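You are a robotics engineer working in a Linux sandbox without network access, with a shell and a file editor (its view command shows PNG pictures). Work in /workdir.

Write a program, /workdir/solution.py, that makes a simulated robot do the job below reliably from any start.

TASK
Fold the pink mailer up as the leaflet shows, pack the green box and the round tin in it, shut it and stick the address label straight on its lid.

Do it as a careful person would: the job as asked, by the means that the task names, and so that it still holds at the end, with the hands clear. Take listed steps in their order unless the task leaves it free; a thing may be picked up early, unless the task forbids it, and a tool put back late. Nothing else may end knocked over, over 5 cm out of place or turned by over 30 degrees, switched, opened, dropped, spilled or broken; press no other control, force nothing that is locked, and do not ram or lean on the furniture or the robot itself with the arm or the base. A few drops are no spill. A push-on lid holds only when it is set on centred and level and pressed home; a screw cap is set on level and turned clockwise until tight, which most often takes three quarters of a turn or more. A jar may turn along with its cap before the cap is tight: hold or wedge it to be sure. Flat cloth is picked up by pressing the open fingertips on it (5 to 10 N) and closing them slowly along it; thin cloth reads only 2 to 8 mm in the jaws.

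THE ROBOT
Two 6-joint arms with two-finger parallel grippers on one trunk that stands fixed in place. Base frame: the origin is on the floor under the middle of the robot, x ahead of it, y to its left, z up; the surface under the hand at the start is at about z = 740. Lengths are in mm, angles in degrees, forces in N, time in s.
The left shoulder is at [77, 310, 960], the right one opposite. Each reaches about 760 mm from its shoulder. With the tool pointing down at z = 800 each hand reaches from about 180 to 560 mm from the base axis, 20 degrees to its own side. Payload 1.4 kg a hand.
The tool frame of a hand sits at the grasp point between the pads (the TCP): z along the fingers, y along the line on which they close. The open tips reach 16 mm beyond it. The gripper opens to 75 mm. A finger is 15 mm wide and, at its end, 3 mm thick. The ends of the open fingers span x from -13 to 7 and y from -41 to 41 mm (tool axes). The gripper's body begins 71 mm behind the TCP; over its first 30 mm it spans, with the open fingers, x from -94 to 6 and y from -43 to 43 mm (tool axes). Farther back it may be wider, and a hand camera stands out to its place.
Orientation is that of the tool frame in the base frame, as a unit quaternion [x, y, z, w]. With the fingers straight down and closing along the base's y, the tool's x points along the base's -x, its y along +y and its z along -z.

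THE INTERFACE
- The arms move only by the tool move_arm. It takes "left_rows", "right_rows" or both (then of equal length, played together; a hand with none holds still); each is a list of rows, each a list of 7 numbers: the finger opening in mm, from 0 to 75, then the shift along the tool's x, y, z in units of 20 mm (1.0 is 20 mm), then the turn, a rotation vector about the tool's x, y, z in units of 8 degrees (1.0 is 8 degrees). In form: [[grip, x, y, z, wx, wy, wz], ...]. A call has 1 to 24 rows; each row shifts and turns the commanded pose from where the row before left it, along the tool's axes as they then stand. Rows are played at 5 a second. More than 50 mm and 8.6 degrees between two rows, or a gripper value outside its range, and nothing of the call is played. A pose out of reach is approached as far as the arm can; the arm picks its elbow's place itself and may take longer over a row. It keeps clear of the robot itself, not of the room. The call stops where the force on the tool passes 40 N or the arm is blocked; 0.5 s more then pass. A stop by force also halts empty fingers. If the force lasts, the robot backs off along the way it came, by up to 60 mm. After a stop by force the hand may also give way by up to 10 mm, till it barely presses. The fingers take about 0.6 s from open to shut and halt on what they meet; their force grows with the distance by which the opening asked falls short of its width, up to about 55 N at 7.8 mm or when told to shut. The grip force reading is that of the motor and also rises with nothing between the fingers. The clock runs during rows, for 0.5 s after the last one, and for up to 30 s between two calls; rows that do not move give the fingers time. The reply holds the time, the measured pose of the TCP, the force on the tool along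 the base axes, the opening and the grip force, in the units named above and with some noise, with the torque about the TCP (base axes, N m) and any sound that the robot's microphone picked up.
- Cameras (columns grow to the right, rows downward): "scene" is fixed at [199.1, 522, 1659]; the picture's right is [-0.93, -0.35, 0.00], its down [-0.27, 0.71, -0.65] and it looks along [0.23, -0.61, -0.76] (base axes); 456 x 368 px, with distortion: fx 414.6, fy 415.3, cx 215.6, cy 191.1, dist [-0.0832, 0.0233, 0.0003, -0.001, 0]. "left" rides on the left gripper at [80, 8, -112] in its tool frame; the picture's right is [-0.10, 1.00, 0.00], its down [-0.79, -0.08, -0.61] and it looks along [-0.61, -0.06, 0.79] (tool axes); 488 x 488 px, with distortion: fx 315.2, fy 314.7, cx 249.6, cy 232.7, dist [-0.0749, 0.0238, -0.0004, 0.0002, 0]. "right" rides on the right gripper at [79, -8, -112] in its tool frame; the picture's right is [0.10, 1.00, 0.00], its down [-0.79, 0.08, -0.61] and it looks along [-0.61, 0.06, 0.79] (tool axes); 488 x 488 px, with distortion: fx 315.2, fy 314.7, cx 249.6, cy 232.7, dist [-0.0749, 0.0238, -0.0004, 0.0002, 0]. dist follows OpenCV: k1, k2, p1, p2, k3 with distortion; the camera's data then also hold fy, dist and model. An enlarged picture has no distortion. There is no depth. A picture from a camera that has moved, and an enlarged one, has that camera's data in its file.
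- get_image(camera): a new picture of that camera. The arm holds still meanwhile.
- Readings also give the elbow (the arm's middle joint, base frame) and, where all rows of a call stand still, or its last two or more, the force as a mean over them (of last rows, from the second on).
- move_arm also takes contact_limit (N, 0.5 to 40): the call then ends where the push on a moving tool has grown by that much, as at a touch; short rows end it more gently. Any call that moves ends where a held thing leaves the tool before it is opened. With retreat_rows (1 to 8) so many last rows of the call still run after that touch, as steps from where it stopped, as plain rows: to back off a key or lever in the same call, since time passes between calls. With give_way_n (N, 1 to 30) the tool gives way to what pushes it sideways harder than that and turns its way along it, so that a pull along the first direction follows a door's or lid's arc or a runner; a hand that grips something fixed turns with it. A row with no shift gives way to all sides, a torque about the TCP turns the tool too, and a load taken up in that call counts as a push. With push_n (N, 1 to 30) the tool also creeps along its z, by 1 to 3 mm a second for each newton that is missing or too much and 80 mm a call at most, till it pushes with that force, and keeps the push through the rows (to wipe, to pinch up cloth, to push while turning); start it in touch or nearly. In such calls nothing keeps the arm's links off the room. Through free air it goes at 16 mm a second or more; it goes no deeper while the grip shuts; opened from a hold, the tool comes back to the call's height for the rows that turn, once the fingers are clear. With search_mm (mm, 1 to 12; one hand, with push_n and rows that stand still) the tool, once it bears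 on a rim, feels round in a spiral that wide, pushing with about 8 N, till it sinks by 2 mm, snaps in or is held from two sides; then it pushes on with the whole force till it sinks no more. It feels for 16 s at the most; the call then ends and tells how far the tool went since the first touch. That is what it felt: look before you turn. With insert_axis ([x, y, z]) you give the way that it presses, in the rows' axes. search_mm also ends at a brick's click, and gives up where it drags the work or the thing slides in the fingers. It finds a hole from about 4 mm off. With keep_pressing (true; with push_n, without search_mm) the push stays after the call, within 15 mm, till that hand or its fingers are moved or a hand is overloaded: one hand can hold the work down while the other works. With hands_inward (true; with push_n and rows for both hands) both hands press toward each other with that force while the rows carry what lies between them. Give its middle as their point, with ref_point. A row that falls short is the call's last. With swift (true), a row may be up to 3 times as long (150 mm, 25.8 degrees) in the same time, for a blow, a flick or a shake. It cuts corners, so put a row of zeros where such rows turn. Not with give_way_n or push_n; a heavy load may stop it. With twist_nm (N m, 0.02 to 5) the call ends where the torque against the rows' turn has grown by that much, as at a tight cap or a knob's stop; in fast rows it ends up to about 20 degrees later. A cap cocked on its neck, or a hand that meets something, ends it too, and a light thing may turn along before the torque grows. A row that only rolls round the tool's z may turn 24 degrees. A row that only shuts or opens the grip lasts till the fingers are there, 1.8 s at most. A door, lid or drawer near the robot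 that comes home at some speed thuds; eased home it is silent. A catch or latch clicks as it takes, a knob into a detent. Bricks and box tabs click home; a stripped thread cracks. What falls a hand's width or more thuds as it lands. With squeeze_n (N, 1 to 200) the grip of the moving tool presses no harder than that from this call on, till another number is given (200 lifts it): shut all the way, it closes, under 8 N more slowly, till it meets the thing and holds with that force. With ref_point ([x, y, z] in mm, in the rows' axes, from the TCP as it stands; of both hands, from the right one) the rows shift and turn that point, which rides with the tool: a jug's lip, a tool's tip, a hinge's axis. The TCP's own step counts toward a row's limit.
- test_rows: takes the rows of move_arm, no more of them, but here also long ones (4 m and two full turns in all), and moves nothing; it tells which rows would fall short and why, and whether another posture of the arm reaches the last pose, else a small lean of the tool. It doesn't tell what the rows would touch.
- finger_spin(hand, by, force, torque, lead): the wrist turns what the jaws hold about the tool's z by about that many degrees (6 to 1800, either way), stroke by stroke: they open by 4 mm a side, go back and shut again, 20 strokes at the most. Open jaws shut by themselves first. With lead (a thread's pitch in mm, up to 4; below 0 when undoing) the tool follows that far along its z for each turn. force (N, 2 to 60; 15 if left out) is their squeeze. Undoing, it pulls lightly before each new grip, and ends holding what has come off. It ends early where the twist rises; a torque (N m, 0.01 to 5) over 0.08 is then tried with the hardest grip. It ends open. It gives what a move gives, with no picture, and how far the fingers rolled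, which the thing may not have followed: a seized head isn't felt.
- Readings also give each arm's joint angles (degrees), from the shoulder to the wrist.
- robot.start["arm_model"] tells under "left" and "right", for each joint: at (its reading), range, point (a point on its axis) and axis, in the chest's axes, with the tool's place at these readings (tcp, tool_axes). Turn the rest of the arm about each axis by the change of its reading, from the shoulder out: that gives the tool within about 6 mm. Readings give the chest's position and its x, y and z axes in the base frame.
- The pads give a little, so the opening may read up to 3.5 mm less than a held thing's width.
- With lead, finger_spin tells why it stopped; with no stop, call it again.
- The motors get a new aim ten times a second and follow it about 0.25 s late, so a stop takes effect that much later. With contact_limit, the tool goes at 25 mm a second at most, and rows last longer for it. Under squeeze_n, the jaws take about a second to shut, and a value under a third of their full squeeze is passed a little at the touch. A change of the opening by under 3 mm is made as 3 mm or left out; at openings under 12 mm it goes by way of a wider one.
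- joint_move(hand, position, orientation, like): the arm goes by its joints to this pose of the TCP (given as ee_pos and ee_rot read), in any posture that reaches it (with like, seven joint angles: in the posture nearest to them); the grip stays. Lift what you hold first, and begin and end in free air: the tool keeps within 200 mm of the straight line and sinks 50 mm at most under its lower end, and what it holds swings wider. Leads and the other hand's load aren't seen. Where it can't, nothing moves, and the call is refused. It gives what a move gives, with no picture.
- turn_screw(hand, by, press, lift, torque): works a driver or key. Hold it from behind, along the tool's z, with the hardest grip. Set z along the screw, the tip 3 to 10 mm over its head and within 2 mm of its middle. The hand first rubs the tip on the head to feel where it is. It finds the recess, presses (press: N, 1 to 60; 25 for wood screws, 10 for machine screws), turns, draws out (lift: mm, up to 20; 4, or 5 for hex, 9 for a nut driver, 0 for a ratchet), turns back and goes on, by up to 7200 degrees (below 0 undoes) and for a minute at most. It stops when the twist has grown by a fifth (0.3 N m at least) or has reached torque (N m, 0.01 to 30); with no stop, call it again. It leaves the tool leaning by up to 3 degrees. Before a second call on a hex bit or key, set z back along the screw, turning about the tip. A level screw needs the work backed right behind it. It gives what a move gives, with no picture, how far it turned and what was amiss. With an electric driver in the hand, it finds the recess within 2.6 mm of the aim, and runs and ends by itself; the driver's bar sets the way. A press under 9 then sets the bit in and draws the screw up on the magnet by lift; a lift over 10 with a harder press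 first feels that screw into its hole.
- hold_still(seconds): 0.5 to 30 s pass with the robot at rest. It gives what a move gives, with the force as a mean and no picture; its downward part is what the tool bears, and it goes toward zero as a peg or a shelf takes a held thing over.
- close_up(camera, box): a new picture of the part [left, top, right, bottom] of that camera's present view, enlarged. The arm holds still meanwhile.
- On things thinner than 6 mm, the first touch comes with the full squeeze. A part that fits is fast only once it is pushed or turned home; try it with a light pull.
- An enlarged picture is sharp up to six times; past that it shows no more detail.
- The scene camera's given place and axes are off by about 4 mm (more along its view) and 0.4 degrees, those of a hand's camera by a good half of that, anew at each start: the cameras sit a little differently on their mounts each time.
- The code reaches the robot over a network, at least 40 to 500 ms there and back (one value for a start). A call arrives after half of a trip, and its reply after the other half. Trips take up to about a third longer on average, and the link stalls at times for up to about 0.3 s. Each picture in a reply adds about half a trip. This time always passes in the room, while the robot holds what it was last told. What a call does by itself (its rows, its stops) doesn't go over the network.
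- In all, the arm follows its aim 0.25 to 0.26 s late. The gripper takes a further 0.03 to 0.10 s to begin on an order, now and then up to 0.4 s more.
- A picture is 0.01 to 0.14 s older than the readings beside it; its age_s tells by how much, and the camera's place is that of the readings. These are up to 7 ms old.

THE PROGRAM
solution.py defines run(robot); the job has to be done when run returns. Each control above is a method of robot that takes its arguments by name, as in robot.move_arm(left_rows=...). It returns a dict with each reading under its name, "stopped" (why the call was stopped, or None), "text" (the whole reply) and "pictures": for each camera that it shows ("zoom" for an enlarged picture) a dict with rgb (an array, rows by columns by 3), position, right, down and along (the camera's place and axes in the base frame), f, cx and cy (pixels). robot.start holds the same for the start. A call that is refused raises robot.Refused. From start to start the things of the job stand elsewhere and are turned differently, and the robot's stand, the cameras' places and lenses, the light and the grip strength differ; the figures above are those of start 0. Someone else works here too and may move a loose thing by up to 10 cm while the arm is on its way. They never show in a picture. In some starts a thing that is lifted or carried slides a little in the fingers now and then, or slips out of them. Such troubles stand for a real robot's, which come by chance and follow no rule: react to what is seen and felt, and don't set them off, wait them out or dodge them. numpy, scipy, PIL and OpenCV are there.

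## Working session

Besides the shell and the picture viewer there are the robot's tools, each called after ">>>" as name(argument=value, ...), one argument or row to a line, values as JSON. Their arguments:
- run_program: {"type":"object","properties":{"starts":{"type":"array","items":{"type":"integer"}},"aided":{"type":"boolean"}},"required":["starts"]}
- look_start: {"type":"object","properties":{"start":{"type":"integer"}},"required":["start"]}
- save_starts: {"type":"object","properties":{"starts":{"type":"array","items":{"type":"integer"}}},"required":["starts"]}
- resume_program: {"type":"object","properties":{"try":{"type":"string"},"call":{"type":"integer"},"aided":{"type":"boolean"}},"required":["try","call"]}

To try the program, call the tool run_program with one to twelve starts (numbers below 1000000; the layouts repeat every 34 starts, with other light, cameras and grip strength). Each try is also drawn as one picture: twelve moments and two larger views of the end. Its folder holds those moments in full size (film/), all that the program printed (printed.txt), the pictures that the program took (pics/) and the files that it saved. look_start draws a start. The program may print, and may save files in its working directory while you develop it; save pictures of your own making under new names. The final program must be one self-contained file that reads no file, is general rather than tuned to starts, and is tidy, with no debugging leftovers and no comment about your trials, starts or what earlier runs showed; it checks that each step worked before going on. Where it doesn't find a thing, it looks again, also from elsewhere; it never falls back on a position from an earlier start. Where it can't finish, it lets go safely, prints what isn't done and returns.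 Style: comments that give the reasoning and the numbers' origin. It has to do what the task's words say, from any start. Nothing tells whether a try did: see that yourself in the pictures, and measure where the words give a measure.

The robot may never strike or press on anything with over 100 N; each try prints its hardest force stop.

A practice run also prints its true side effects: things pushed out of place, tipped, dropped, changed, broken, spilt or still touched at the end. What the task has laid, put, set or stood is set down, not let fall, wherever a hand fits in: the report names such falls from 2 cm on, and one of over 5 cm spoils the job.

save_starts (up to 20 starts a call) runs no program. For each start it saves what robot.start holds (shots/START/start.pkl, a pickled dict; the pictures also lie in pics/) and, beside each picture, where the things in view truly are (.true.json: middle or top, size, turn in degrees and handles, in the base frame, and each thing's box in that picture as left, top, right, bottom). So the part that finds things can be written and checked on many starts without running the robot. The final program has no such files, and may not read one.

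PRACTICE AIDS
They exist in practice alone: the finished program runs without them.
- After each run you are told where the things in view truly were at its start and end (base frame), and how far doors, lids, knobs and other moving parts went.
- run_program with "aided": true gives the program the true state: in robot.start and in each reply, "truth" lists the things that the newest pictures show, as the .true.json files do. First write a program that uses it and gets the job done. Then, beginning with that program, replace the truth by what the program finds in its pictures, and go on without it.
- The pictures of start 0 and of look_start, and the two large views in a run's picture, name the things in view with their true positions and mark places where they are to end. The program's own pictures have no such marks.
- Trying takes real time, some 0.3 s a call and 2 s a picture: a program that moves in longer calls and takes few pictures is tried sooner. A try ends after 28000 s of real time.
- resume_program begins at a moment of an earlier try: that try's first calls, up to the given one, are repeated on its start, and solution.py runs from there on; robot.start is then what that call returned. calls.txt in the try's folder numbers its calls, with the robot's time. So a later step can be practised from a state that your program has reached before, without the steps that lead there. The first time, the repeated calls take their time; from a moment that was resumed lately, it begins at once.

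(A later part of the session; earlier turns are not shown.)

```bash
cd /workdir; cat src/g_bench.py src/h_ways.py
```

```text
# ---------------------------------------------------------------------------- the bench

def chroma(view):
    """The logarithms of red and of blue over green; shade and exposure leave them alone."""
    c = np.log(cv2.GaussianBlur(view.rgb.astype(np.float32), (0, 0), 0.7) + 1)
    return c[..., [0, 2]] - c[..., 1:2]


def table_colour(views):
    """The table's chroma in one camera, taken from a band round the flat blank."""
    bands = []
    for view in views:
        away = cv2.distanceTransform((~view.pink).astype(np.uint8), cv2.DIST_L2, 3)
        bands.append(chroma(view)[(away > 6) & (away < 14) & ~view.dark & (view.rgb.max(-1) < 250)])
    return np.median(np.vstack(bands), 0)


def colour_masks(view, table):
    """Against the table's chroma, white and grey read (0.10, -0.09) and the green box (-0.3, -0.19)."""
    red, blue = np.moveaxis(chroma(view) - table, -1, 0)
    light = cv2.GaussianBlur(view.rgb[..., 1], (0, 0), 0.7).astype(float)
    bare = (np.hypot(red, blue) < 0.065) & (light > 85)
    level = np.median(light[bare]) if bare.sum() > 2000 else 1.05 * np.median(light[view.pink | (light > 120)])
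    pale = (red - blue > 0.085) & (red > 0) & (red < 0.25)
    # Blur gives the dark box's outermost pixel the colour of its brighter surroundings.
    green = cv2.dilate(((red + blue < -0.2) & (blue < -0.03) & (light > 12)).astype(np.uint8), np.ones((3, 3)))
    return {"bare": bare & (light > 0.6 * level), "dark": light < 0.7 * level, "green box": green,
            "tin": pale & (light > 0.55 * level), "label": pale & (light > min(1.02 * level, 235))}


BOX_CORNERS = grid([-0.5, 0.5], [-0.5, 0.5], [-0.5, 0.5])
ROUND = np.c_[cosd(np.arange(0, 360, 15)), sind(np.arange(0, 360, 15))]
# Each thing's size, the height of its middle over the table, and the corners of what shows of it
# (the tin's side mirrors the table, so only its lid counts).
THINGS = {"green box": (vec(106, 41, 18), 9, BOX_CORNERS),
          "tin": (vec(44, 44, 17), 8.5, np.c_[ROUND / 2, np.full(len(ROUND), 0.5)]),
          "label": (vec(80, 60, 0.3), 75.3, BOX_CORNERS)}


def spot(view, masks, name, floor=TABLE):
    """The patch of the thing's colour whose outline fits its shape best, as a Block; None if none fits
    to 2 mm. Outlines are compared by how far they reach in each of 24 directions."""
    size, height, corners = THINGS[name]
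    mask = cv2.morphologyEx(masks[name].astype(np.uint8), cv2.MORPH_OPEN, cv2.getStructuringElement(cv2.MORPH_ELLIPSE, (5, 5)))
    found = []
    for patch in cv2.findContours(mask, cv2.RETR_LIST, cv2.CHAIN_APPROX_NONE)[0]:
        pixels = patch[:, 0].astype(float)
        if len(pixels) < 40 or not view.within(pixels).all():
            continue
        middle, sides, yaw = cv2.minAreaRect(view.onto(pixels, floor + height + size[2] / 2)[:, :2].astype(np.float32))
        if not 0.75 < max(sides) / size[0] < 1.8 or not 0.75 < min(sides) / size[1] < 1.8:
            continue
        reach, scale = (pixels @ ROUND.T).max(0) + 0.5, norm(view.eye - [*middle, floor]) / view.focal[0]

        def misses(x):
            return scale * ((view.project(corners * size @ rz(x[2]).T + [*x[:2], floor + height]) @ ROUND.T).max(0) - reach)

        best = least_squares(misses, [*middle, yaw + 90 * (sides[0] < sides[1])], loss="soft_l1")
        block = Block((*best.x[:2], floor + height), wrap(best.x[2], 180), size)
        block.misfit, block.range = np.sqrt(np.mean(best.fun ** 2)), scale * view.focal[0]
        # Other white cards do not lie on a dark feeder.
        beside = view.project(block.centre + grid([10, 30, 50], [-42, 42], [0]) @ rz(block.yaw).T)
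        if block.misfit < 2 and (name != "label" or pick(masks["dark"], beside).mean() > 0.6):
            found.append(block)
    return min(found, key=lambda block: block.misfit, default=None)


class Bench:
    """What stands round the mailer: heights over a grid of the table, and a few known blocks."""

    CELL, CORNER, SHAPE = 10.0, vec(60, -700, TABLE), (85, 141, 40)
    CELLS = CORNER + CELL * grid(range(SHAPE[0]), range(SHAPE[1]), [0])

    def __init__(self, heights, edge=0.0):
        self.heights, self.edge, self.blocks = heights.reshape(self.SHAPE[:2]), edge, {}
        solid = self.CELL * np.arange(self.SHAPE[2]) < self.heights[..., None]
        self.field = self.CELL * (distance_transform_edt(~solid) - distance_transform_edt(solid).clip(1) + 0.5)

    def gap(self, spheres, skip=()):
        cells = np.moveaxis((spheres[..., :3] - self.CORNER) / self.CELL, -1, 0)
        gap = (map_coordinates(self.field, cells, order=1, mode="nearest") - spheres[..., 3]).min(-1)
        return np.min([gap] + [block.gap(spheres) for name, block in self.blocks.items() if name not in skip], 0)

    def note(self, name, block):
        self.blocks[name] = block
        if name == "label":  # it sticks out 25 mm from the top of its feeder
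            self.blocks["feeder"] = Block(block.at(43, 0, -38), block.yaw, (118, 120, 75))


def survey(views, masks, blank, things):
    """The bench as these views show it: there is free air along every ray that ends on bare table."""
    levels = np.arange(0, 101, 10)
    voxels = Bench.CELLS[:, None] + np.outer(levels, UP)
    flat = np.c_[Bench.CELLS, np.zeros(len(Bench.CELLS))][:, None]
    free, under = np.zeros(voxels.shape[:2], bool), blank.gap(flat) < 8
    for view, mask in zip(views, masks):
        # Opening the mask drops small blue patches, as on the leaflet; closing it drops the thin leads.
        bare = cv2.morphologyEx(mask["bare"].astype(np.uint8), cv2.MORPH_OPEN, np.ones((9, 9))) > 0
        free |= pick(bare, view.project(voxels)) & (norm(voxels - view.eye) < 3 * (view.eye[2] - voxels[..., 2]))
    clear = free[:, 0] | under
    for name, block in things.items():  # these have blocks of their own
        block = Block(block.at(43, 0, -75), block.yaw, (150, 150, 9)) if name == "label" else block
        clear |= block.gap(flat) < 25
    clear = clear.reshape(Bench.SHAPE[:2])
    x = Bench.CELLS[:, 0].reshape(clear.shape)
    edge = np.percentile(x[free[:, 0].reshape(clear.shape).argmax(0), 0][50:95], 20)
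    clear |= x < edge + 40
    heights = np.where(free.any(1), levels[free.argmax(1)], 110).reshape(clear.shape)
    # What hides the table's far side is taken for an easel that leans back at 65 degrees.
    behind = x - np.maximum.accumulate(np.where(clear, x, 0), 0)
    heights = np.where(heights > 100, np.where(x > 450, np.maximum(110, 20 + 2.2 * behind), 110), heights)
    bench = Bench(np.where(clear, 0, heights), edge)
    for name, block in things.items():
        bench.note(name, block)
    return bench


# ---------------------------------------------------------------------------- the hands' ways
# All are given for the left hand in the mailer's axes; the right hand does the mirror image.
# A crease keeps only a little over half of the angle it was bent to, so each is bent well past
# where it is to stay, and held there some seconds.

def along(angle):
    """The direction this far up from the u axis."""
    return vec(cosd(angle), 0, sind(angle))


def aside(angle):
    """The direction this far up from the v axis."""
    return vec(0, cosd(angle), sind(angle))


def touch(point, R, grip, finger, push=(0, 0, 0)):
    """One fingertip at the point: finger 1 is the rear or outer one, -1 the other."""
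    arm = finger * grip / 2 * R[:, 1]
    return At(point - arm, R, grip, push, cross(arm, push))


BACK_CREASE, FRONT_CREASE, LID_CREASE = vec(54, 0, 1.4), vec(-54, 0, 1.4), vec(54, 0, 59.4)
WALL, LID = 58.0, 104.0  # height of the walls, length of the lid


def on_base(wall, press=0.0):
    """Holds the base down, clear of the other hand that raises this wall."""
    u, v, grip = (-28, 66, 75) if wall == "back" else (22, 58, 38)
    return At((u, v, 6 - press / 8), held(90, 42), grip, (0, 0, -press))


def pinch(wall, start):
    """Starts a crease in the flat blank. One fingertip presses the base, the other squeezes against
    the cut edge beyond the crease, and the hand leans over the first so that friction lifts the edge.
    The back wall's only free edge is its ear's. That bends up, so the hand is skewed to bite with the
    finger's outer corner, which the rising edge cannot slip under.
    Gives the hand's place with open jaws, and the leaning way."""
    edge, skew, wide, most = ((109.5, 99), 13, 70, 44) if wall == "back" else ((-111.5, 74), 0, 71.5, 34)
    hinge, out, axis = PANELS[wall].hinge, PANELS[wall].out, PANELS[wall].axis

    def rim(angle):
        return hinge + turn(axis * angle) @ (vec(*edge, CARD / 2) - hinge)

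    across = rz(skew) @ out
    inner, hold = vec(*rim(start)[:2], CARD) - wide * across, -26 * UP
    upright, above = turn(axis * -1.5) @ held(90 + skew, 3), rim(start)[2] - 0.3
    way = []
    for angle in np.arange(start + 2.6, 135, 3.5):
        span = rim(angle) - inner
        tilt = atand(span[2], span @ out) - np.degrees(np.arcsin(above / np.hypot(span @ out, span[2])))
        if tilt > most:
            break
        Q = turn(axis * tilt)
        jaws = Q @ across * (span @ Q @ across) / 2
        lift = 2 * turn(axis * angle) @ UP
        way.append(At(inner + jaws - 2 * UP, Q @ upright, 30, hold, cross(-jaws, hold) + cross(span, lift)))
    return At(inner + 37.5 * across - 5 * UP, upright, 75, hold, cross(-20 * across, hold)), way


def behind_wing(start, back, force=1.0, gap=0.0):
    """The rear finger behind the lid's wing, which a started back crease has lifted off the table.
    Drawn forward with `force` times what is needed, it raises lid and back wall; the lid's own
    crease gives 10 degrees meanwhile. Near its root the wing itself hardly bends."""
    lid = back + np.interp(back - start, [0, 25], [0, 10])
    point = BACK_CREASE + WALL * along(back) + 90 * along(lid) + [gap, np.interp(back, [20, 50], [106, 98]), 0]
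    depth = min(80 * sind(start), 26) + np.interp(back - start, [0, 15, 40], [0, 5, 8])
    return touch(point - depth * along(88), held(90, np.interp(back, [20, 50], [32, 45]), -2),
                 np.interp(back, [35, 65], [75, 45]), 1, (-force * np.clip(300 / point[2], 2.5, 6), 0, 0))


def on_lid(back, grip, lid=None, press=0.0, bend=0.0):
    """Astride the lid's middle, the back wall and the lid at these angles to the table; bend is the
    torque on the back crease (N mm)."""
    lid = back if lid is None else lid
    tip, push = BACK_CREASE + WALL * along(back) + 62 * along(lid) + [0, 62, 0], vec(0, 0, -press)
    return At(tip, held(90, 45, lid - 90), grip, push, cross(BACK_CREASE + [0, 20, 0] - tip, push) - [0, bend, 0])


def before_front(start, angle, force, gap=0.0):
    """The front finger's pad against the front wall's edge, and from 90 degrees on its tip on the wall."""
    depth = np.interp(angle, [min(start, 39), 40, 90], [min(57.5 * sind(start) + 1, 24), 16, 15])
    lean = np.interp(angle, [30, 80, 135], [-12, 0, 10])
    R, face = held(90, 35, -lean), along(90 - angle)
    way, finger = along(-lean), along(90 - lean)
    point = FRONT_CREASE + [0, 35, 0] + 57.5 * along(180 - angle) - 1.4 * face - gap * way
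    point -= depth * (finger if angle < 90 + lean else along(180 - angle))
    way = way + np.clip((face @ finger) / (face @ way), -0.8, 0.8) * finger  # friction carries the rest
    return touch(point, R, np.interp(angle, [40, 90], [50, 36]), -1, force * way / (way @ face))


def on_front(grip, press=0.0, angle=88):
    """Astride the upright front wall, near its top."""
    return At(FRONT_CREASE + [0, 45, 0] + 36 * along(180 - angle), held(90, 42, 90 - angle), grip, (0, 0, -press))


def behind_flap(flap, mailer, angle, force=0.0, gap=0.0):
    """The shut fingers behind an ear or the wing, 38 mm from its crease, to sweep it inward."""
    if flap == "wing":
        root, face, R = LID_CREASE + [0, 77, 55], along(180), held(90, 60)
    else:
        lean, back = np.interp(angle, [0, 70], [5, 0]), flap == "back ear"
        wall = mailer.folds["back"] if back else 180 - mailer.folds["front"]
        root = (BACK_CREASE + 10 * along(wall) if back else FRONT_CREASE + 14 * along(wall)) + [0, 85, 0]
        face, R = along(wall + (90 if back else -90)), held(90, 46 if back else 32, lean)
    out, way = face * sind(angle) + aside(0) * cosd(angle), face * cosd(angle) - aside(0) * sind(angle)
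    return At(root + 38 * out - (gap + np.interp(angle, [0, 45], [3.9, 6.4])) * way, R, 0, force * way * [1, 1, 0])


SIDE_CREASE = vec(0, 88.3, 1.4)


def outer_finger(v, z, lean, grip, push=(0, 0), u=-22, pitch=16, finger=1):
    """For the side wall the hand comes from the front and leans outward; push is inward and upward."""
    return touch(vec(u, v, z), held(180, pitch, -lean), grip, finger, (0, -push[0], push[1]))


def under_side(outer, reach, depth, lean, grip, force=0.0, **where):
    """The outer finger's pad under the side flap, `reach` from its crease, the tip `depth` further in."""
    point = SIDE_CREASE + reach * aside(outer) + 1.4 * aside(outer - 90) - depth * aside(max(outer, 90 - lean))
    return outer_finger(*point[1:], lean, grip, force * vec(sind(outer), cosd(outer)), **where)


def on_side(outer, top, grip, force=0.0, pitch=17):
    """Astride the side flap at the strip that becomes the wall's top."""
    tip = SIDE_CREASE + WALL * aside(outer) + 2.5 * aside(outer + top) - [24, 0, 0]
    return At(tip, held(180, pitch, outer + top - 90), grip, force * aside(outer - 90))


# The outer finger stands the outer wall up while the inner one bends the flap over into the box;
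# then the jaws close on both walls, and the inner wall's tabs go home in the base's slots.
ROLL_UP = [outer_finger(178, 120, 35, 10, finger=-1), outer_finger(180, 92, 42, 20, finger=-1),
           outer_finger(160, 66, 46, 40, finger=-1), outer_finger(153, 28, 46, 50),
           under_side(44, WALL, 15, 46, 50, 1), under_side(60, WALL, 12, 46, 50, 2),
           under_side(75, WALL, 11, 44, 50, 2.5, pitch=19), under_side(90, WALL, 10, 38, 48, 3, u=-16, pitch=21)]
ROLL_IN = [outer_finger(90, z, lean, grip, push, u=-16, pitch=21) for z, lean, grip, push in (
    (45, 20, 44, (2, -2)), (36, 8, 44, (1, -2)), (26, 0, 37, (0, -1.5)), (14, 0, 32, (0, 0)), (14, 0, 20, (0, 0)), (15, 0, 10, (0, 0)))]


def on_roll(z, grip, press=0.0):
    return At((-14, 85, z), held(180, 20), grip, (0, 0, -press))


def on_tuck(tuck, grip, press=0.0, share=0.0, pitch=15):
    """Astride the tuck flap of the upright lid. With share 1 the hand bends the tuck's crease with
    250 N mm, and leans on the lid so that the lid's own crease stays as it is."""
    lid = 90 + 6 * share
    ridge = LID_CREASE + [0, 26, 0] + LID * along(lid)
    tip, push = ridge + 35 * along(lid + tuck), -press * along(lid) - share * along(lid + 90)
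    return At(tip, held(90, pitch, lid + tuck - 90), grip, push, cross(ridge - tip, push) - [0, 250 * share, 0])


def over_ridge(lid, tuck, lean, grip, on_tuck=0.0, on_lid=0.0, squeezed=0.0, reach=36):
    """The jaws over the ridge between lid and tuck, the front fingertip on the tuck. It gives both
    creases these torques (N mm), until the jaws' squeeze takes the tuck's over (squeezed = 1)."""
    bearing = 90 + lid + tuck
    point = LID_CREASE + [0, 26, 0] + LID * along(90 + lid) + reach * along(bearing) + 1.4 * along(bearing - 90)
    across = on_tuck / reach
    lengthwise = (on_lid - across * (reach + LID * cosd(tuck))) / (LID * sind(max(tuck, 20)))
    at = touch(point, held(90, 15, lean), grip, -1, (1 - squeezed) * (across * along(bearing + 90) + lengthwise * along(bearing)))
    return at.but(push=at.push - UP * squeezed * on_lid / max(54 - at.tip[0], 40))


def atop_lid(lid, lean, grip, force):
    """The rear fingertip on the lid, 72 mm from its crease."""
    point = LID_CREASE + [0, 26, 0] + 72 * along(90 + lid) + 1.4 * along(lid)
    return touch(point, held(90, 15, lean), grip, 1, force * along(180 + lid))


# The tuck must point back at the lid by 115 degrees or so to pass inside the front wall.
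SHUTTING = [[over_ridge(6, 50, 0, 60, 60, 110), over_ridge(12, 62, 0, 60, 150, 200), over_ridge(18, 76, 0, 60, 230, 230),
             over_ridge(25, 95, -2, 52, 250, 250)],
            [over_ridge(28, 112, -2, 42, 220, 250, 0.5, 32)] + [over_ridge(34, 118, 2, 34, 220, 230, 1, 32)] * 2,
            [over_ridge(lid, tuck, lean, 34, 250, 200, 1, 32) for lid, tuck, lean in ((48, 118, 16), (60, 118, 28), (71, 116, 36))],
            [atop_lid(72, 25, 48, 3.5), atop_lid(74, 5, 60, 4), atop_lid(80, -4, 60, 4)], [atop_lid(90, -6, 60, 7)]]


def at_label(depth, z, grip, lean=60):
    """In the label's axes: the fingertips this far in from its near edge, the hand laid back."""
    return At((depth - 40, 0, z), held(90, 0, lean), grip)
```

```bash
cd /workdir; cat src/i_worker.py src/j_planner.py
```

```text
# ---------------------------------------------------------------------------- getting about

def mirrored(side, az, pitch=0.0, lean=0.0):
    """held() for the left hand, or its mirror image for the right."""
    return held(SIGN[side] * az, pitch, SIGN[side] * lean)


def shortfall(value, wanted):
    return np.maximum(wanted - value, 0)


class Worker:
    """The hands, with what is known of the mailer and the bench, and safe ways to move them."""

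    def __init__(self, robot):
        self.hands, self.mailer = Hands(robot), None
        self.bench = Bench(np.full(len(Bench.CELLS), 90.0))
        self.load = {side: np.zeros((0, 4)) for side in SIDES}  # spheres of what a hand holds, in its axes

    def gaps(self, side, q, grip):
        """An arm's gaps to the table, the stand, the other arm, the bench's things and the mailer."""
        chain = self.hands.arm[side].real(q)
        load = self.load[side][:, :3] @ inverse(chain[1]) + chain[0][:, None]
        spheres = np.concatenate([hand_at(*chain[:2], grip), np.dstack([load, np.tile(self.load[side][:, 3], (len(q), 1))]),
                                  links_at(*chain)], 1)
        return np.stack([(spheres[..., 2] - spheres[..., 3]).min(1) - TABLE,
                         body_gap(arm_at(self.hands.arm[side].chain(q), grip)),
                         sphere_gap(spheres, self.hands.spheres(OTHER[side])) - 10,
                         self.bench.gap(spheres),
                         self.mailer.gap(spheres) if self.mailer else np.full(len(q), 99)], 1)

    def play(self, tracks, **options):
        """Plays tracks to their end. Card that springs out of the jaws stops a call like a thing that is
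        lost; then both hands take their ways up again, and the pictures tell later what came of it."""
        hands = self.hands
        for _ in range(4):
            ways = {side: tracks[side].way if side in tracks else [hands.goal[side]] for side in SIDES}
            left, why = hands.play(tracks, **options)
            if not why:
                for side in tracks:
                    if not hands.goal[side].push.any() and self.gaps(side, hands.joints(side)[None], [hands.width(side)]).min() > 3:
                        hands.retrim(side)
                return
            if "left the tool" not in why:
                break
            done = max(len(track.way) for track in tracks.values()) - left
            tracks = {side: hands.track(side, way[min(done, len(way) - 1):], 200) for side, way in ways.items()}
        raise Failed(why)

    def go(self, side, way, speed=120, **options):
        self.play({side: self.hands.track(side, way, speed)}, **options)

    def haul(self, side, at, speed, within):
        """Goes to a point against friction. What the soft arm falls short by is added to its aim."""
        lead = np.zeros(3)
        for _ in range(4):
            self.go(side, [at.but(tip=at.tip + lead)], speed)
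            miss = (at.tip - self.hands.pose(side)[0]) * [1, 1, 0]
            if norm(miss) < within:
                break
            lead += miss * min(1, 15 / norm(miss))

    def travel(self, side, goal):
        """Takes a hand through free air, by its joints: directly, or by a detour if that is clearer."""
        hands, arm, start = self.hands, self.hands.arm[side], self.hands.goal[side]
        best = None
        for x, y, z in ((0, 0, 0), (0, 0, 50), (0, 60, 40), (0, 0, 120), (0, 130, 70), (50, 60, 100), (-60, 60, 110),
                        (0, 70, 190), (0, 200, 140), (60, 0, 200)):
            detour = [start.off(x, SIGN[side] * y, z), goal.off(x, SIGN[side] * y, z)]
            for vias in ([detour[:1], detour[1:], detour] if z else [[]]):
                way = [start] + vias + [goal]
                corners = arm.solve(stack(way, "tip"), stack(way, "R"))
                if vias and arm.margin(corners[1:-1]).min() < 2:
                    continue
                # A row takes at most 45 mm, or 11 degrees of a joint.
                steps = np.maximum(norm(np.diff(stack(way, "tip"), axis=0)) / 45, np.abs(np.diff(corners, axis=0)).max(1) / 11)
                marks = np.r_[0, np.cumsum(np.ceil(steps + 1e-3))]
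                rows = np.arange(marks[-1] + 1)
                q = np.stack([np.interp(rows, marks, joint) for joint in corners.T], 1)
                grip = np.interp(rows, [0, marks[-1]], [start.grip, goal.grip])
                # 25 mm all round, but near its ends no more than they have.
                gaps = self.gaps(side, q, grip)
                wanted = np.minimum(np.minimum(gaps[0] + 5 * rows[:, None], gaps[-1] + 5 * rows[::-1, None]) - 3, 25)
                lack = shortfall(gaps, wanted).max()
                if best is None or len(rows) + 1.5 * lack < best[0]:
                    best = len(rows) + 1.5 * lack, lack, q[1:], grip[1:], shortfall(gaps, np.minimum(wanted, 0)).max()
            if best[1] < 4:
                break
        _, _, q, grip, clash = best
        if clash > 5 or arm.margin(q[-1]) < 0:
            raise Failed(f"the {side} hand has no free way to {np.round(goal.tip)}")
        p, R = arm.real(q)[:2]
        self.play({side: Track(arm, [At(*pose) for pose in zip(p + TIP * R[..., 2], R, grip)][:-1] + [goal.off()], q)})
        if side in hands.adrift:
            hands.anchor(side)

    def face(self, side, target, az, pitch, lean=0, distance=340):
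        """Takes a hand to a free pose, as near to this one as may be, from which its camera sees the
        target. The gripper fills the picture's lower part, so the aim is 24 degrees off the tool's axis."""
        k = grid([0, -20, 20], [1, 0.6, 0.2], [1, 0.85, 1.2], [0, -60, 60], [0, 60, 120])
        R = mirrored(side, az + k[:, 0], pitch * k[:, 1], lean * k[:, 1])
        tips = target + np.c_[k[:, 3], SIGN[side] * k[:, 4], 0 * k[:, 4]]
        tips -= apply(R, vec(80, 0, -112 - TIP) + np.outer(distance * k[:, 2], [-0.41, 0, 0.91]))
        q = self.hands.arm[side].solve(tips, R)
        cost = np.abs(k - k[0]) @ [0.15, 10, 15, 0.06, 0.06] + 3 * shortfall(self.hands.arm[side].margin(q), 8)
        near = cost.argsort()[:60]
        lack = shortfall(self.gaps(side, q[near], np.full(len(near), 75.0)), 25).sum(1)
        best = near[(cost[near] + 2 * lack).argmin()]
        with suppress(Failed):  # the view from where the hand gets to may still serve
            self.travel(side, At(tips[best], R[best], 75))

    def park(self, side):
        self.travel(side, At((270, 390 * SIGN[side], TABLE + 220), mirrored(side, 180, 8), 75))

    def find_blank(self):
        """Looks for the flat blank all over the bench with both hands' cameras, if need be from
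        several places. Gives the sights that show it."""
        places = grid(np.arange(170, 500, 22), np.arange(-220, 240, 22), np.arange(-56, 57, 8))
        for x, y, az in ((300, 210, 105), (240, 230, 135), (370, 230, 95), (300, 330, 95)):
            for side in sorted(SIDES, key=lambda side: SIGN[side] * self.hands.goal[side].tip[1]):
                self.travel(side, At((x, SIGN[side] * y, TABLE + 230), mirrored(side, az, 10), 75))
            views = [self.hands.view(side) for side in SIDES]
            for view in views:
                self.mailer = search([view], Mailer((0, 0, TABLE), np.eye(3)), places)
                if self.sight(view)[1].support > 0.7:
                    return [self.sight(view) for view in views]
        raise Failed("the flat mailer is nowhere to be seen")

    def sight(self, view):
        """A hand's view with the flat blank fitted to it, free in all six ways."""
        guess = search([view], self.mailer, around(self.mailer.place, 40, 8, 6, 3))
        return view, fit([view], guess, free=(25, 25, 25, 5, 5, 5), gates=(20, 16, 12, 9, 6, 4, 3, 2, 1.5))

    def settle(self, sights):
        """Calibrates the arms with these sights, and fits the blank to each of them anew."""
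        place, misfits = calibrate(self.hands.arm, [s for s in sights if s[1].support > 0.6], self.mailer.place)
        self.mailer = self.mailer.placed(*place)
        for k, (view, _) in enumerate(sights):
            view.eye, view.R = self.hands.arm[view.side].camera(view.joints, view.mount)
            sights[k] = view, fit([view], self.mailer, free=(25, 25, 25, 5, 5, 5))
        for side in SIDES:
            self.hands.goal[side] = At(*self.hands.pose(side), self.hands.goal[side].grip)
        return misfits

    def learn_arms(self):
        """The hands lie degrees off from where the motors read them. The flat blank is a pattern of known
        size, so views of it from postures like those of the work tell the joints' errors."""
        hands, sights = self.hands, self.find_blank()
        self.settle(sights)
        self.bench = Bench(90 + 2 * ((Bench.CELLS - self.mailer.at(270, 0, 0)) @ self.mailer.R[:, 0]).clip(0))

        def watch(sides):
            for side in sides:
                self.face(side, self.mailer.at(30, 60 * SIGN[side], 0), 115, 18, distance=380)

        for side in SIDES:
            self.park(OTHER[side])
            for pose in ((90, 32, -28), (100, 3, -35), (60, 12, 5), (90, 32, 35), (100, 0, 45), (135, 10, 15),
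                         (180, 8, 30), (185, 22, 0), (180, 12, -42)):
                self.face(side, self.mailer.at(45, 0, 0), *pose)
                sights.append(self.sight(hands.view(side)))
            self.settle(sights)
        self.park("right")
        watch(SIDES)
        sights += [self.sight(hands.view(side)) for side in SIDES]
        self.settle(sights)
        return sights, self.settle(sights)


# ---------------------------------------------------------------------------- choosing places

LOOSE = ("green box", "tin")


def level(places):
    """Origins on the table and yaws of places (x, y, yaw)."""
    return np.concatenate([places[..., :2], np.full(places.shape[:-1] + (1,), TABLE)], -1), places[..., 2]


def balls(points, radius):
    return np.concatenate([points, np.full(points.shape[:-1] + (1,), radius)], -1)


class Planner(Worker):
    """Finds where the work can be done. Costs are squares of what is missing of a margin: 100 means
    that a joint is at its stop, or that the arm touches something."""

    def strain(self, side, at, skip=()):
        """The cost of a way point, or of a stack of them."""
        arm = self.hands.arm[side]
        q = arm.solve(at.tip, at.R, rounds=1)
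        aim = q + arm.lead(q, at.push, at.twist)
        return (shortfall(np.minimum(arm.margin(q), arm.margin(aim)), 10) ** 2
                + shortfall(body_gap(arm_at(arm.chain(aim), at.grip)), 20) ** 2 / 4
                + shortfall(self.bench.gap(arm_at(arm.real(q), at.grip), skip), 20) ** 2 / 4)

    def outline(self, places):
        """Points of the mailer's rim if it stood at these places."""
        origins, yaws = level(places)
        rim = (self.mailer.points("rim")[::4] - self.mailer.origin) @ self.mailer.R
        return balls(rim @ inverse(rz(yaws)) + origins[..., None, :], 0)

    def place_costs(self, places, needs, skip):
        """`needs` lists (hand, way point) for the work to come."""
        here, (origins, yaws) = self.mailer.place, level(places)
        cost = sum(self.strain(side, at.into(side, origins, yaws), skip) for side, at in needs)
        # On its way the mailer comes no nearer to anything than it is now, or than 12 mm.
        wanted = min(self.bench.gap(self.outline(here), skip), 12)
        for share, gap in ((0.3, wanted), (0.65, wanted), (1, 12)):
            cost += shortfall(self.bench.gap(self.outline(here + share * (places - here)), skip), gap) ** 2 / 2
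        # The base, and the front wall while it lies flat, must have the table under them.
        front = 54 + 70 * cosd(self.mailer.folds["front"])
        cost += shortfall(places[:, 0] - front * cosd(yaws) - 88 * np.abs(sind(yaws)), self.bench.edge + 5) ** 2 / 4
        return cost + 0.04 * norm(places[:, :2] - here[:2]) + 0.1 * np.abs(yaws - here[2]) + (yaws / 12) ** 2

    def best_place(self, needs, skip=()):
        """The place for the mailer and its cost; it stays where it is unless a move gains something."""
        here = self.mailer.place
        staying = self.place_costs(here[None], needs, skip)[0]
        if staying < 8:
            return here, staying
        places = grid(np.arange(260, 420, 30), np.arange(-150, 151, 37.5), np.arange(-24, 25, 12))
        for reach, swing in ((20, 8), (8, 3)):
            places = around(places[self.place_costs(places, needs, skip).argmin()], reach, reach, swing, swing)
        costs = self.place_costs(places, needs, skip)
        return (here, staying) if staying < costs.min() + 8 else (places[costs.argmin()], costs.min())

    def room(self, place, needs):
        """Spheres that fill what the mailer and the hands take up for this work."""
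        here = self.mailer.place
        hands = [at.into(side, *level(place)) for side, at in needs]
        return np.vstack([self.outline(here + share * (place - here)) for share in (0.3, 0.65, 1)]
                         + [hand_at(at.tip - TIP * at.R[:, 2], at.R, at.grip) for at in hands])

    def best_slide(self, name, room):
        """How the left hand best slides a loose thing to where it is in easy reach and out of `room`:
        its fingertips' pose on top of the thing, and the shift."""
        block, shoulder = self.bench.blocks[name], self.hands.arm["left"].points[0]
        top = block.at(0, 0, block.size[2] / 2 - 2)
        shifts = np.c_[grid(np.arange(240, 560, 25), np.arange(100, 520, 25)), np.full(13 * 17, top[2])] - top
        body = balls(block.centre + np.outer([-0.5, 0, 0.5], rz(block.yaw)[:, 0]) * (block.size[0] - block.size[1]), 24)
        cost = 0.03 * norm(shifts) + shortfall(440, norm((top + shifts - shoulder)[:, :2])) ** 2 / 25
        cost += shortfall(top[0] + shifts[:, 0], self.bench.edge + 70) ** 2 / 4
        for share in np.linspace(0.2, 1, 5):
            moved = body + balls(share * shifts, 0)[:, None]
            for gap, now in ((self.bench.gap(moved, [name]), self.bench.gap(body, [name])), (self.mailer.gap(moved), self.mailer.gap(body))):
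                cost += shortfall(gap, 25 if share == 1 else min(now, 10)) ** 2 / 2
        cost += shortfall(sphere_gap(moved, room), 45) ** 2 / 8
        best = None
        for az, pitch in grid([110, 145, 180, 215], [5, 22, 40]):
            at = At(top, held(az, pitch), 22, (0, 0, -5))
            total = cost + self.strain("left", at, [name]) + self.strain("left", at.but(tip=top + shifts, R=np.tile(at.R, (len(shifts), 1, 1))), [name])
            if best is None or total.min() < best[0]:
                best = total.min(), at, shifts[total.argmin()]
        return best[1:]

    def best_grip(self, name):
        """The left hand's best pose for gripping a loose thing, its pitch, and its cost."""
        block = self.bench.blocks[name]
        bearings, pitches = ((block.yaw + vec(0, 180), [0, 10, 20, 30]) if name == "green box" else (np.arange(60, 271, 15), [20]))
        ways = grid(bearings, pitches)
        at = At(np.tile([*block.centre[:2], TABLE + 4], (len(ways), 1)), held(*ways.T), 66)
        cost = self.strain("left", at, [name]) + self.strain("left", at.but(tip=at.tip + 70 * UP), [name]) + 0.2 * ways[:, 1]
        cost += shortfall(self.mailer.gap(hand_at(at.tip - TIP * at.R[..., 2], at.R, at.grip)), 10) ** 2
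        k = cost.argmin()
        return At(at.tip[k], at.R[k], at.grip), ways[k, 1], cost[k]
```

```bash
cd /workdir; sed -n 1,300p src/k_job.py
```

```text
# ---------------------------------------------------------------------------- the job

def overbent(back):
    return on_lid(back, 0, press=9, bend=130 + 4 * (back - 90))


def back_needs(side):
    down, leaning = pinch("back", 0)
    work = [down, leaning[-1], behind_wing(14, 14, 0, 6), behind_wing(14, 70), overbent(90)]
    return [(OTHER[side], on_base("back", 22))] + [(side, at) for at in work]


def pressing_front(force):
    at = before_front(16, 136, 0)
    return touch(at.tip - at.grip / 2 * at.R[:, 1], at.R, at.grip, -1, force * along(-65))


def front_needs(side):
    down, leaning = pinch("front", 0)
    return [(OTHER[side], on_base("front", 22))] + [(side, at) for at in (down, leaning[-1], before_front(16, 16, 1.5, 7), pressing_front(28))]


def ear_needs(side, mailer):
    work = [behind_flap(ear, mailer, angle, 2) for ear in ("back ear", "front ear") for angle in (0, 140)]
    return [(OTHER[side], on_front(0, 5))] + [(side, at) for at in work + [at.off(0, 35, 25) for at in work[::2]]]


UNDER_FLAP = under_side(11, 121, 24, 48, 56, pitch=15)


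def beside_lid(back, lid):
    """The way in from the side to the leaning lid."""
    astride = on_lid(back, 60, lid).but(R=held(90, 45, -2)).off(8, 0, 0)
    return [astride.off(0, 80, 25), astride]


def side_needs(side, mailer):
    work = [UNDER_FLAP.off(0, 38, 4), UNDER_FLAP, on_side(28, 70, 0, 4), on_side(90, 0, 0, -3, 19), ROLL_UP[1], ROLL_UP[-1], ROLL_IN[3], on_roll(21, 0, 12)]
    holds = [on_front(0, 5)] + (beside_lid(68, 68) + [on_lid(92, 0, press=7)] if mailer.folds["back"] < 82 else [])
    return [(OTHER[side], at) for at in holds] + [(side, at) for at in work]


def in_box(name, z, grip, pitch):
    """The green box goes in across the middle and is pushed back; the tin goes in before it."""
    return At((2, 0, z), held(90, pitch, 6), grip) if name == "green box" else At((-18, 0, z), held(180, pitch), grip)


def pack_needs():
    return [("left", in_box(name, z, 60, pitch)) for name, pitch in zip(LOOSE, (0, 20)) for z in (5, 100)]


def on_top(u, v, z=0.0, press=0.0, grip=26):
    return At((u, v, LID_TOP + z), held(90, 6), grip, (0, 0, -press))


LID_TOP = 58.5
TUCK_PITCH = {"left": 30, "right": 15}  # the left hand only holds the tuck, and reaches farther when tipped


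def shut_needs():
    wings = [behind_flap("wing", None, angle, 3) for angle in (0, 152)]
    right = [on_tuck(74, 0, 6, 1), SHUTTING[0][-1], SHUTTING[2][-1], SHUTTING[-1][-1], at_label(13, LID_TOP + 3, 0), at_label(-20, LID_TOP + 14, 12)]
    both = [(side, at) for side in SIDES for at in wings + [wings[0].off(0, 35, 22), on_tuck(0, 0, 6, pitch=TUCK_PITCH[side])]]
    return both + [("right", at) for at in right] + [("left", on_top(18, 0, press=8))]


class Job(Planner):
    TRIES = 4

    def __init__(self, robot):
        super().__init__(robot)
        self.holds = dict.fromkeys(SIDES)

    def at(self, side, at):
        return at.into(side, self.mailer.origin, self.mailer.yaw)

    def move(self, side, way, speed=120, **options):
        """Plays a way that is given for the left hand in the mailer's axes."""
        self.go(side, [self.at(side, at) for at in way], speed, **options)

    def reach(self, side, way, speed=120, **options):
        """Like move, but from wherever the hand is."""
        self.travel(side, self.at(side, way[0]))
        self.move(side, way[1:], speed, **options)

    def fold(self, side, name):
        return self.mailer.folds[name if name in PANELS else f"{side} {name}"]

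    def expect(self, side, folds):
        self.mailer = self.mailer.folded({name if name in PANELS else f"{side} {name}": angle for name, angle in folds.items()})

    def look(self, side, az=125):
        self.face(side, self.mailer.at(20, 0, 30), az, 15, distance=400)
        self.measure([self.hands.view(side)])

    # ------------------------------------------------------------------------ holding

    def let_go(self, side):
        if self.holds[side]:
            here = self.hands.goal[side]
            wide = here.grip if here.grip > 20 else 36
            leaving = [here.off(0, 0, 10, out=20, grip=wide), here.off(0, 0, 15, out=80, grip=wide)]
            if self.holds[side] == "tuck":
                leaving = [here.off(*self.mailer.R @ [0, 62 * SIGN[side], 18], grip=wide)]
            self.go(side, [here.off(), here.off(grip=wide)] + leaving, squeeze_n=200)
            self.holds[side] = None

    def hold_base(self, side, at):
        self.let_go(side)
        self.reach(side, [at.off(0, 0, 25, out=50), at.off(0, 0, 14)])
        self.holds[side] = "base"
        self.move(side, [at.off(0, 0, -1), at], 40)

    def hold_front(self, side):
        if self.holds[side] != "front":
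            self.let_go(side)
            angle = min(self.fold(side, "front"), 90) - 2
            self.reach(side, [on_front(30, 0, angle).off(out=75), on_front(30, 0, angle)])
            self.holds[side] = "front"
            self.move(side, [on_front(20, 0, angle), on_front(0, 0, angle), on_front(0, 5), on_front(0, 5)], squeeze_n=200)
            self.expect(side, {"front": 88})
            if not 0.8 < self.hands.width(side) < 5:
                raise Failed("the front wall is not in the jaws")

    def hold_lid(self, side):
        """Takes the lid from the side and stands it and the back wall upright."""
        self.let_go(side)
        back = min(self.fold(side, "back"), 84)
        self.reach(side, beside_lid(back, back + self.fold(side, "lid")))
        self.holds[side] = "lid"
        self.move(side, [on_lid(min(back + 6, 90), 30).but(R=held(90, 45, -6))] + [on_lid(min(back + 14, 90), 0)] * 2, squeeze_n=200)
        self.move(side, [on_lid(92, 0, press=7)], 50)
        self.expect(side, {"back": 90, "lid": 0})
        if not 0.8 < self.hands.width(side) < 5:
            raise Failed("the lid is not in the jaws")

    def hold_tuck(self, side):
        if self.holds[side] != "tuck":
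            self.let_go(side)
            holding = on_tuck(0, 0, 6, pitch=TUCK_PITCH[side])
            astride = At((self.mailer.spot("tuck", 251, 26) - self.mailer.origin) @ self.mailer.R, holding.R, 40)
            self.reach(side, [astride.off(0, 62, 14), astride])
            self.holds[side] = "tuck"
            self.move(side, [astride.but(grip=0)] * 3 + [holding], squeeze_n=200)
            self.expect(side, {"lid": 90 - self.fold(side, "back"), "tuck": 0})
            if not 0.8 < self.hands.width(side) < 5:
                raise Failed("the tuck flap is not in the jaws")

    def stand_by(self, side):
        """Takes a hand out of the other one's way."""
        self.let_go(side)
        if SIGN[side] * (self.hands.goal[side].tip - self.mailer.origin) @ self.mailer.R[:, 1] < 190:
            self.face(side, self.mailer.at(0, SIGN[side] * 160, 0), 120, 15)

    # ------------------------------------------------------------------------ making room

    def find(self, name):
        """Looks at a thing from near by, and all round the bench if it is not where it was seen last."""
        side, last = "right" if name == "label" else "left", self.bench.blocks.get(name)
        targets = [vec(x, SIGN[side] * y, TABLE) for x, y in ((470, 260), (600, 200), (330, 300), (560, 380), (450, 100), (380, 450))]
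        targets = ([last.centre] if last else []) + targets
        for _ in range(10):
            if not targets:
                break
            target = targets.pop(0)
            self.face(side, target, 170, 12, distance=330)
            view = self.hands.view(side)
            block = spot(view, colour_masks(view, self.table[side]), name)
            if block and block.misfit < 1.5:
                self.bench.note(name, block)
                if norm(block.centre - target) < 40:
                    return block
                targets.insert(0, block.centre)
        raise Failed(f"the {name} is nowhere to be seen")

    def slide(self, name, room):
        self.let_go("left")
        self.stand_by("right")
        block = self.find(name)
        at, shift = self.best_slide(name, room)
        self.travel("left", at.off(0, 0, 40))
        self.go("left", [at.off(0, 0, 10)])
        self.go("left", [at.off(), at], 40)
        # The soft arm trails by about a centimetre under the thing's friction.
        shift = shift + 8 * unit(shift)
        self.go("left", [at.but(tip=at.tip + shift)], 70)
        here = self.hands.pose("left")[0]
        self.go("left", [at.but(tip=here).off(0, 0, 8), at.but(tip=here).off(0, 0, 50)])
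        block.centre[:2] = here[:2]
        self.find(name)

    def choose(self, options):
        """Of several ways to do a piece of work, {hand: needs}, the best one and the place for it.
        Loose things that stand in its way are slid aside first."""
        for _ in range(3):
            plans = {side: self.best_place(needs) for side, needs in options.items()}
            side = min(plans, key=lambda side: plans[side][1])
            if plans[side][1] < 40:
                break
            free = {side: self.best_place(needs, LOOSE) for side, needs in options.items()}
            other = min(free, key=lambda side: free[side][1])
            if free[other][1] > plans[side][1] - 25:
                break
            room = self.room(free[other][0], options[other])
            self.slide(min((name for name in LOOSE if name in self.bench.blocks), key=lambda name: self.bench.blocks[name].gap(room)), room)
        return side, plans[side][0]

    def lay_out(self, wall, needs):
        """One hand drags the blank to where the other can raise this wall, and holds it down there.
        Gives that other hand. Pressed lightly, the fingertips grip the board better than the table does."""
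        side, place = self.choose({side: needs(side) for side in SIDES})
        holder = OTHER[side]
        self.stand_by(side)
        self.hold_base(holder, on_base(wall, 7))
        if norm(place - self.mailer.place) > 1:
            before, start, goal = self.hands.pose(holder), self.at(holder, on_base(wall, 7)), on_base(wall, 7).into(holder, *level(place))
            drag = 3 * unit(goal.tip - start.tip)
            self.go(holder, [start.but(push=start.push + drag)])
            self.haul(holder, goal.but(push=goal.push + drag), 60, 5)
            tip, R = self.hands.pose(holder)
            turned = turn_of(R @ before[1].T)[2]
            self.mailer = self.mailer.placed(*(tip + rz(turned) @ (self.mailer.origin - before[0]))[:2], self.mailer.yaw + turned)
        self.move(holder, [on_base(wall, 7), on_base(wall, 22)], 60)
        return side

    def shift(self, side, hold, place):
        """Moves the mailer, which the hand holds in this way, just clear of the table. Tells whether it did."""
        if norm(place - self.mailer.place) < 1:
            return False
        self.move(side, [hold.off(0, 0, 2)])
        self.mailer = self.mailer.placed(*place)
        self.move(side, [hold.off(0, 0, 2)] * 3, 80)
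        return True

    def carry(self, side, needs):
        """The hand takes the front wall, and carries the mailer to where the work can be done."""
        place = self.choose({side: needs})[1]
        self.stand_by(OTHER[side])
        self.hold_front(side)
        if self.shift(side, on_front(0), place):
            self.move(side, [on_front(0, 5)])

    # ------------------------------------------------------------------------ folding

    def start_crease(self, side, wall):
        down, leaning = pinch(wall, self.fold(side, wall))
        self.reach(side, [down.off(0, 0, 55), down.off(0, 0, 28)], squeeze_n=200)
        self.move(side, [down.off(0, 0, 14)], 40)
        self.holds[side] = "edge"
        self.move(side, [down.off(0, 0, 2), down], 40)
        self.move(side, [down.but(grip=30)] * 2, squeeze_n=14)
        self.move(side, leaning + leaning[-1:] * 10, 40)
        self.peek()
        # The card springs back between the opening fingers.
        width = self.hands.goal[side].grip = self.hands.width(side)
        back = [at.but(grip=grip) for at, grip in zip(leaning[::-2], np.linspace(width, 75, len(leaning[::-2])))]
        self.move(side, back + [down, down.off(0, 0, 8), down.off(0, 0, 64)], squeeze_n=200)
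        self.holds[side] = None
        self.expect(side, {wall: 14})

    def raise_back(self):
        side = self.lay_out("back", back_needs)
        self.look(side, 110)
        if self.fold(side, "back") < 45:
            for _ in range(4):
                if self.fold(side, "back") < 10:
                    self.start_crease(side, "back")
                    self.look(side, 110)
            start = self.fold(side, "back")
            if start < 8:
                raise Failed("the back crease will not start")
            behind = behind_wing(start, start, 0, gap=6)
            self.reach(side, [behind.off(0, 0, 65), behind.off(0, 0, 30)])
            self.holds[side] = "lid"
            self.move(side, [behind, behind_wing(start, start, 0), behind_wing(start, start)], 40)
            self.peek()
            self.move(side, [behind_wing(start, back) for back in np.arange(start + 2, 78, 4)], 60)
            self.peek()
            # The rear finger keeps the lid up while the hand slides in to its middle.
            upright = touch(on_lid(80, 0, 88).tip, held(90, 45, -2), 45, 1, (-2.5, -2, 0))
            self.haul(side, self.at(side, upright), 60, 6)
            self.peek()
            self.move(side, [on_lid(82, 20, 86).off(-8, 0, 0)] + [on_lid(82, 0, 85)] * 4, 60)
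            if not 0.8 < self.hands.width(side) < 5:
                raise Failed("the lid is not in the jaws")
            self.move(side, [on_lid(82, 0, press=9, bend=110)], 60)
        else:
            self.hold_lid(side)
        self.stand_by(OTHER[side])
        self.expect(side, {"back": 85})
        self.peek()
        self.shift(side, on_lid(85, 0), self.best_place([(side, overbent(back)) for back in (90, 140)])[0])
        self.move(side, [overbent(back) for back in range(90, 141, 10)], 80)
        self.hands.wait(14)
        self.peek()
        self.move(side, [on_lid(back, 0, press=(back - 70) / 7, bend=3 * (back - 80)) for back in (125, 110, 95)] + [on_lid(80, 0, 82), on_lid(80, 50, 82)], 80)
        self.let_go(side)
        self.expect(side, {"back": 68})
```

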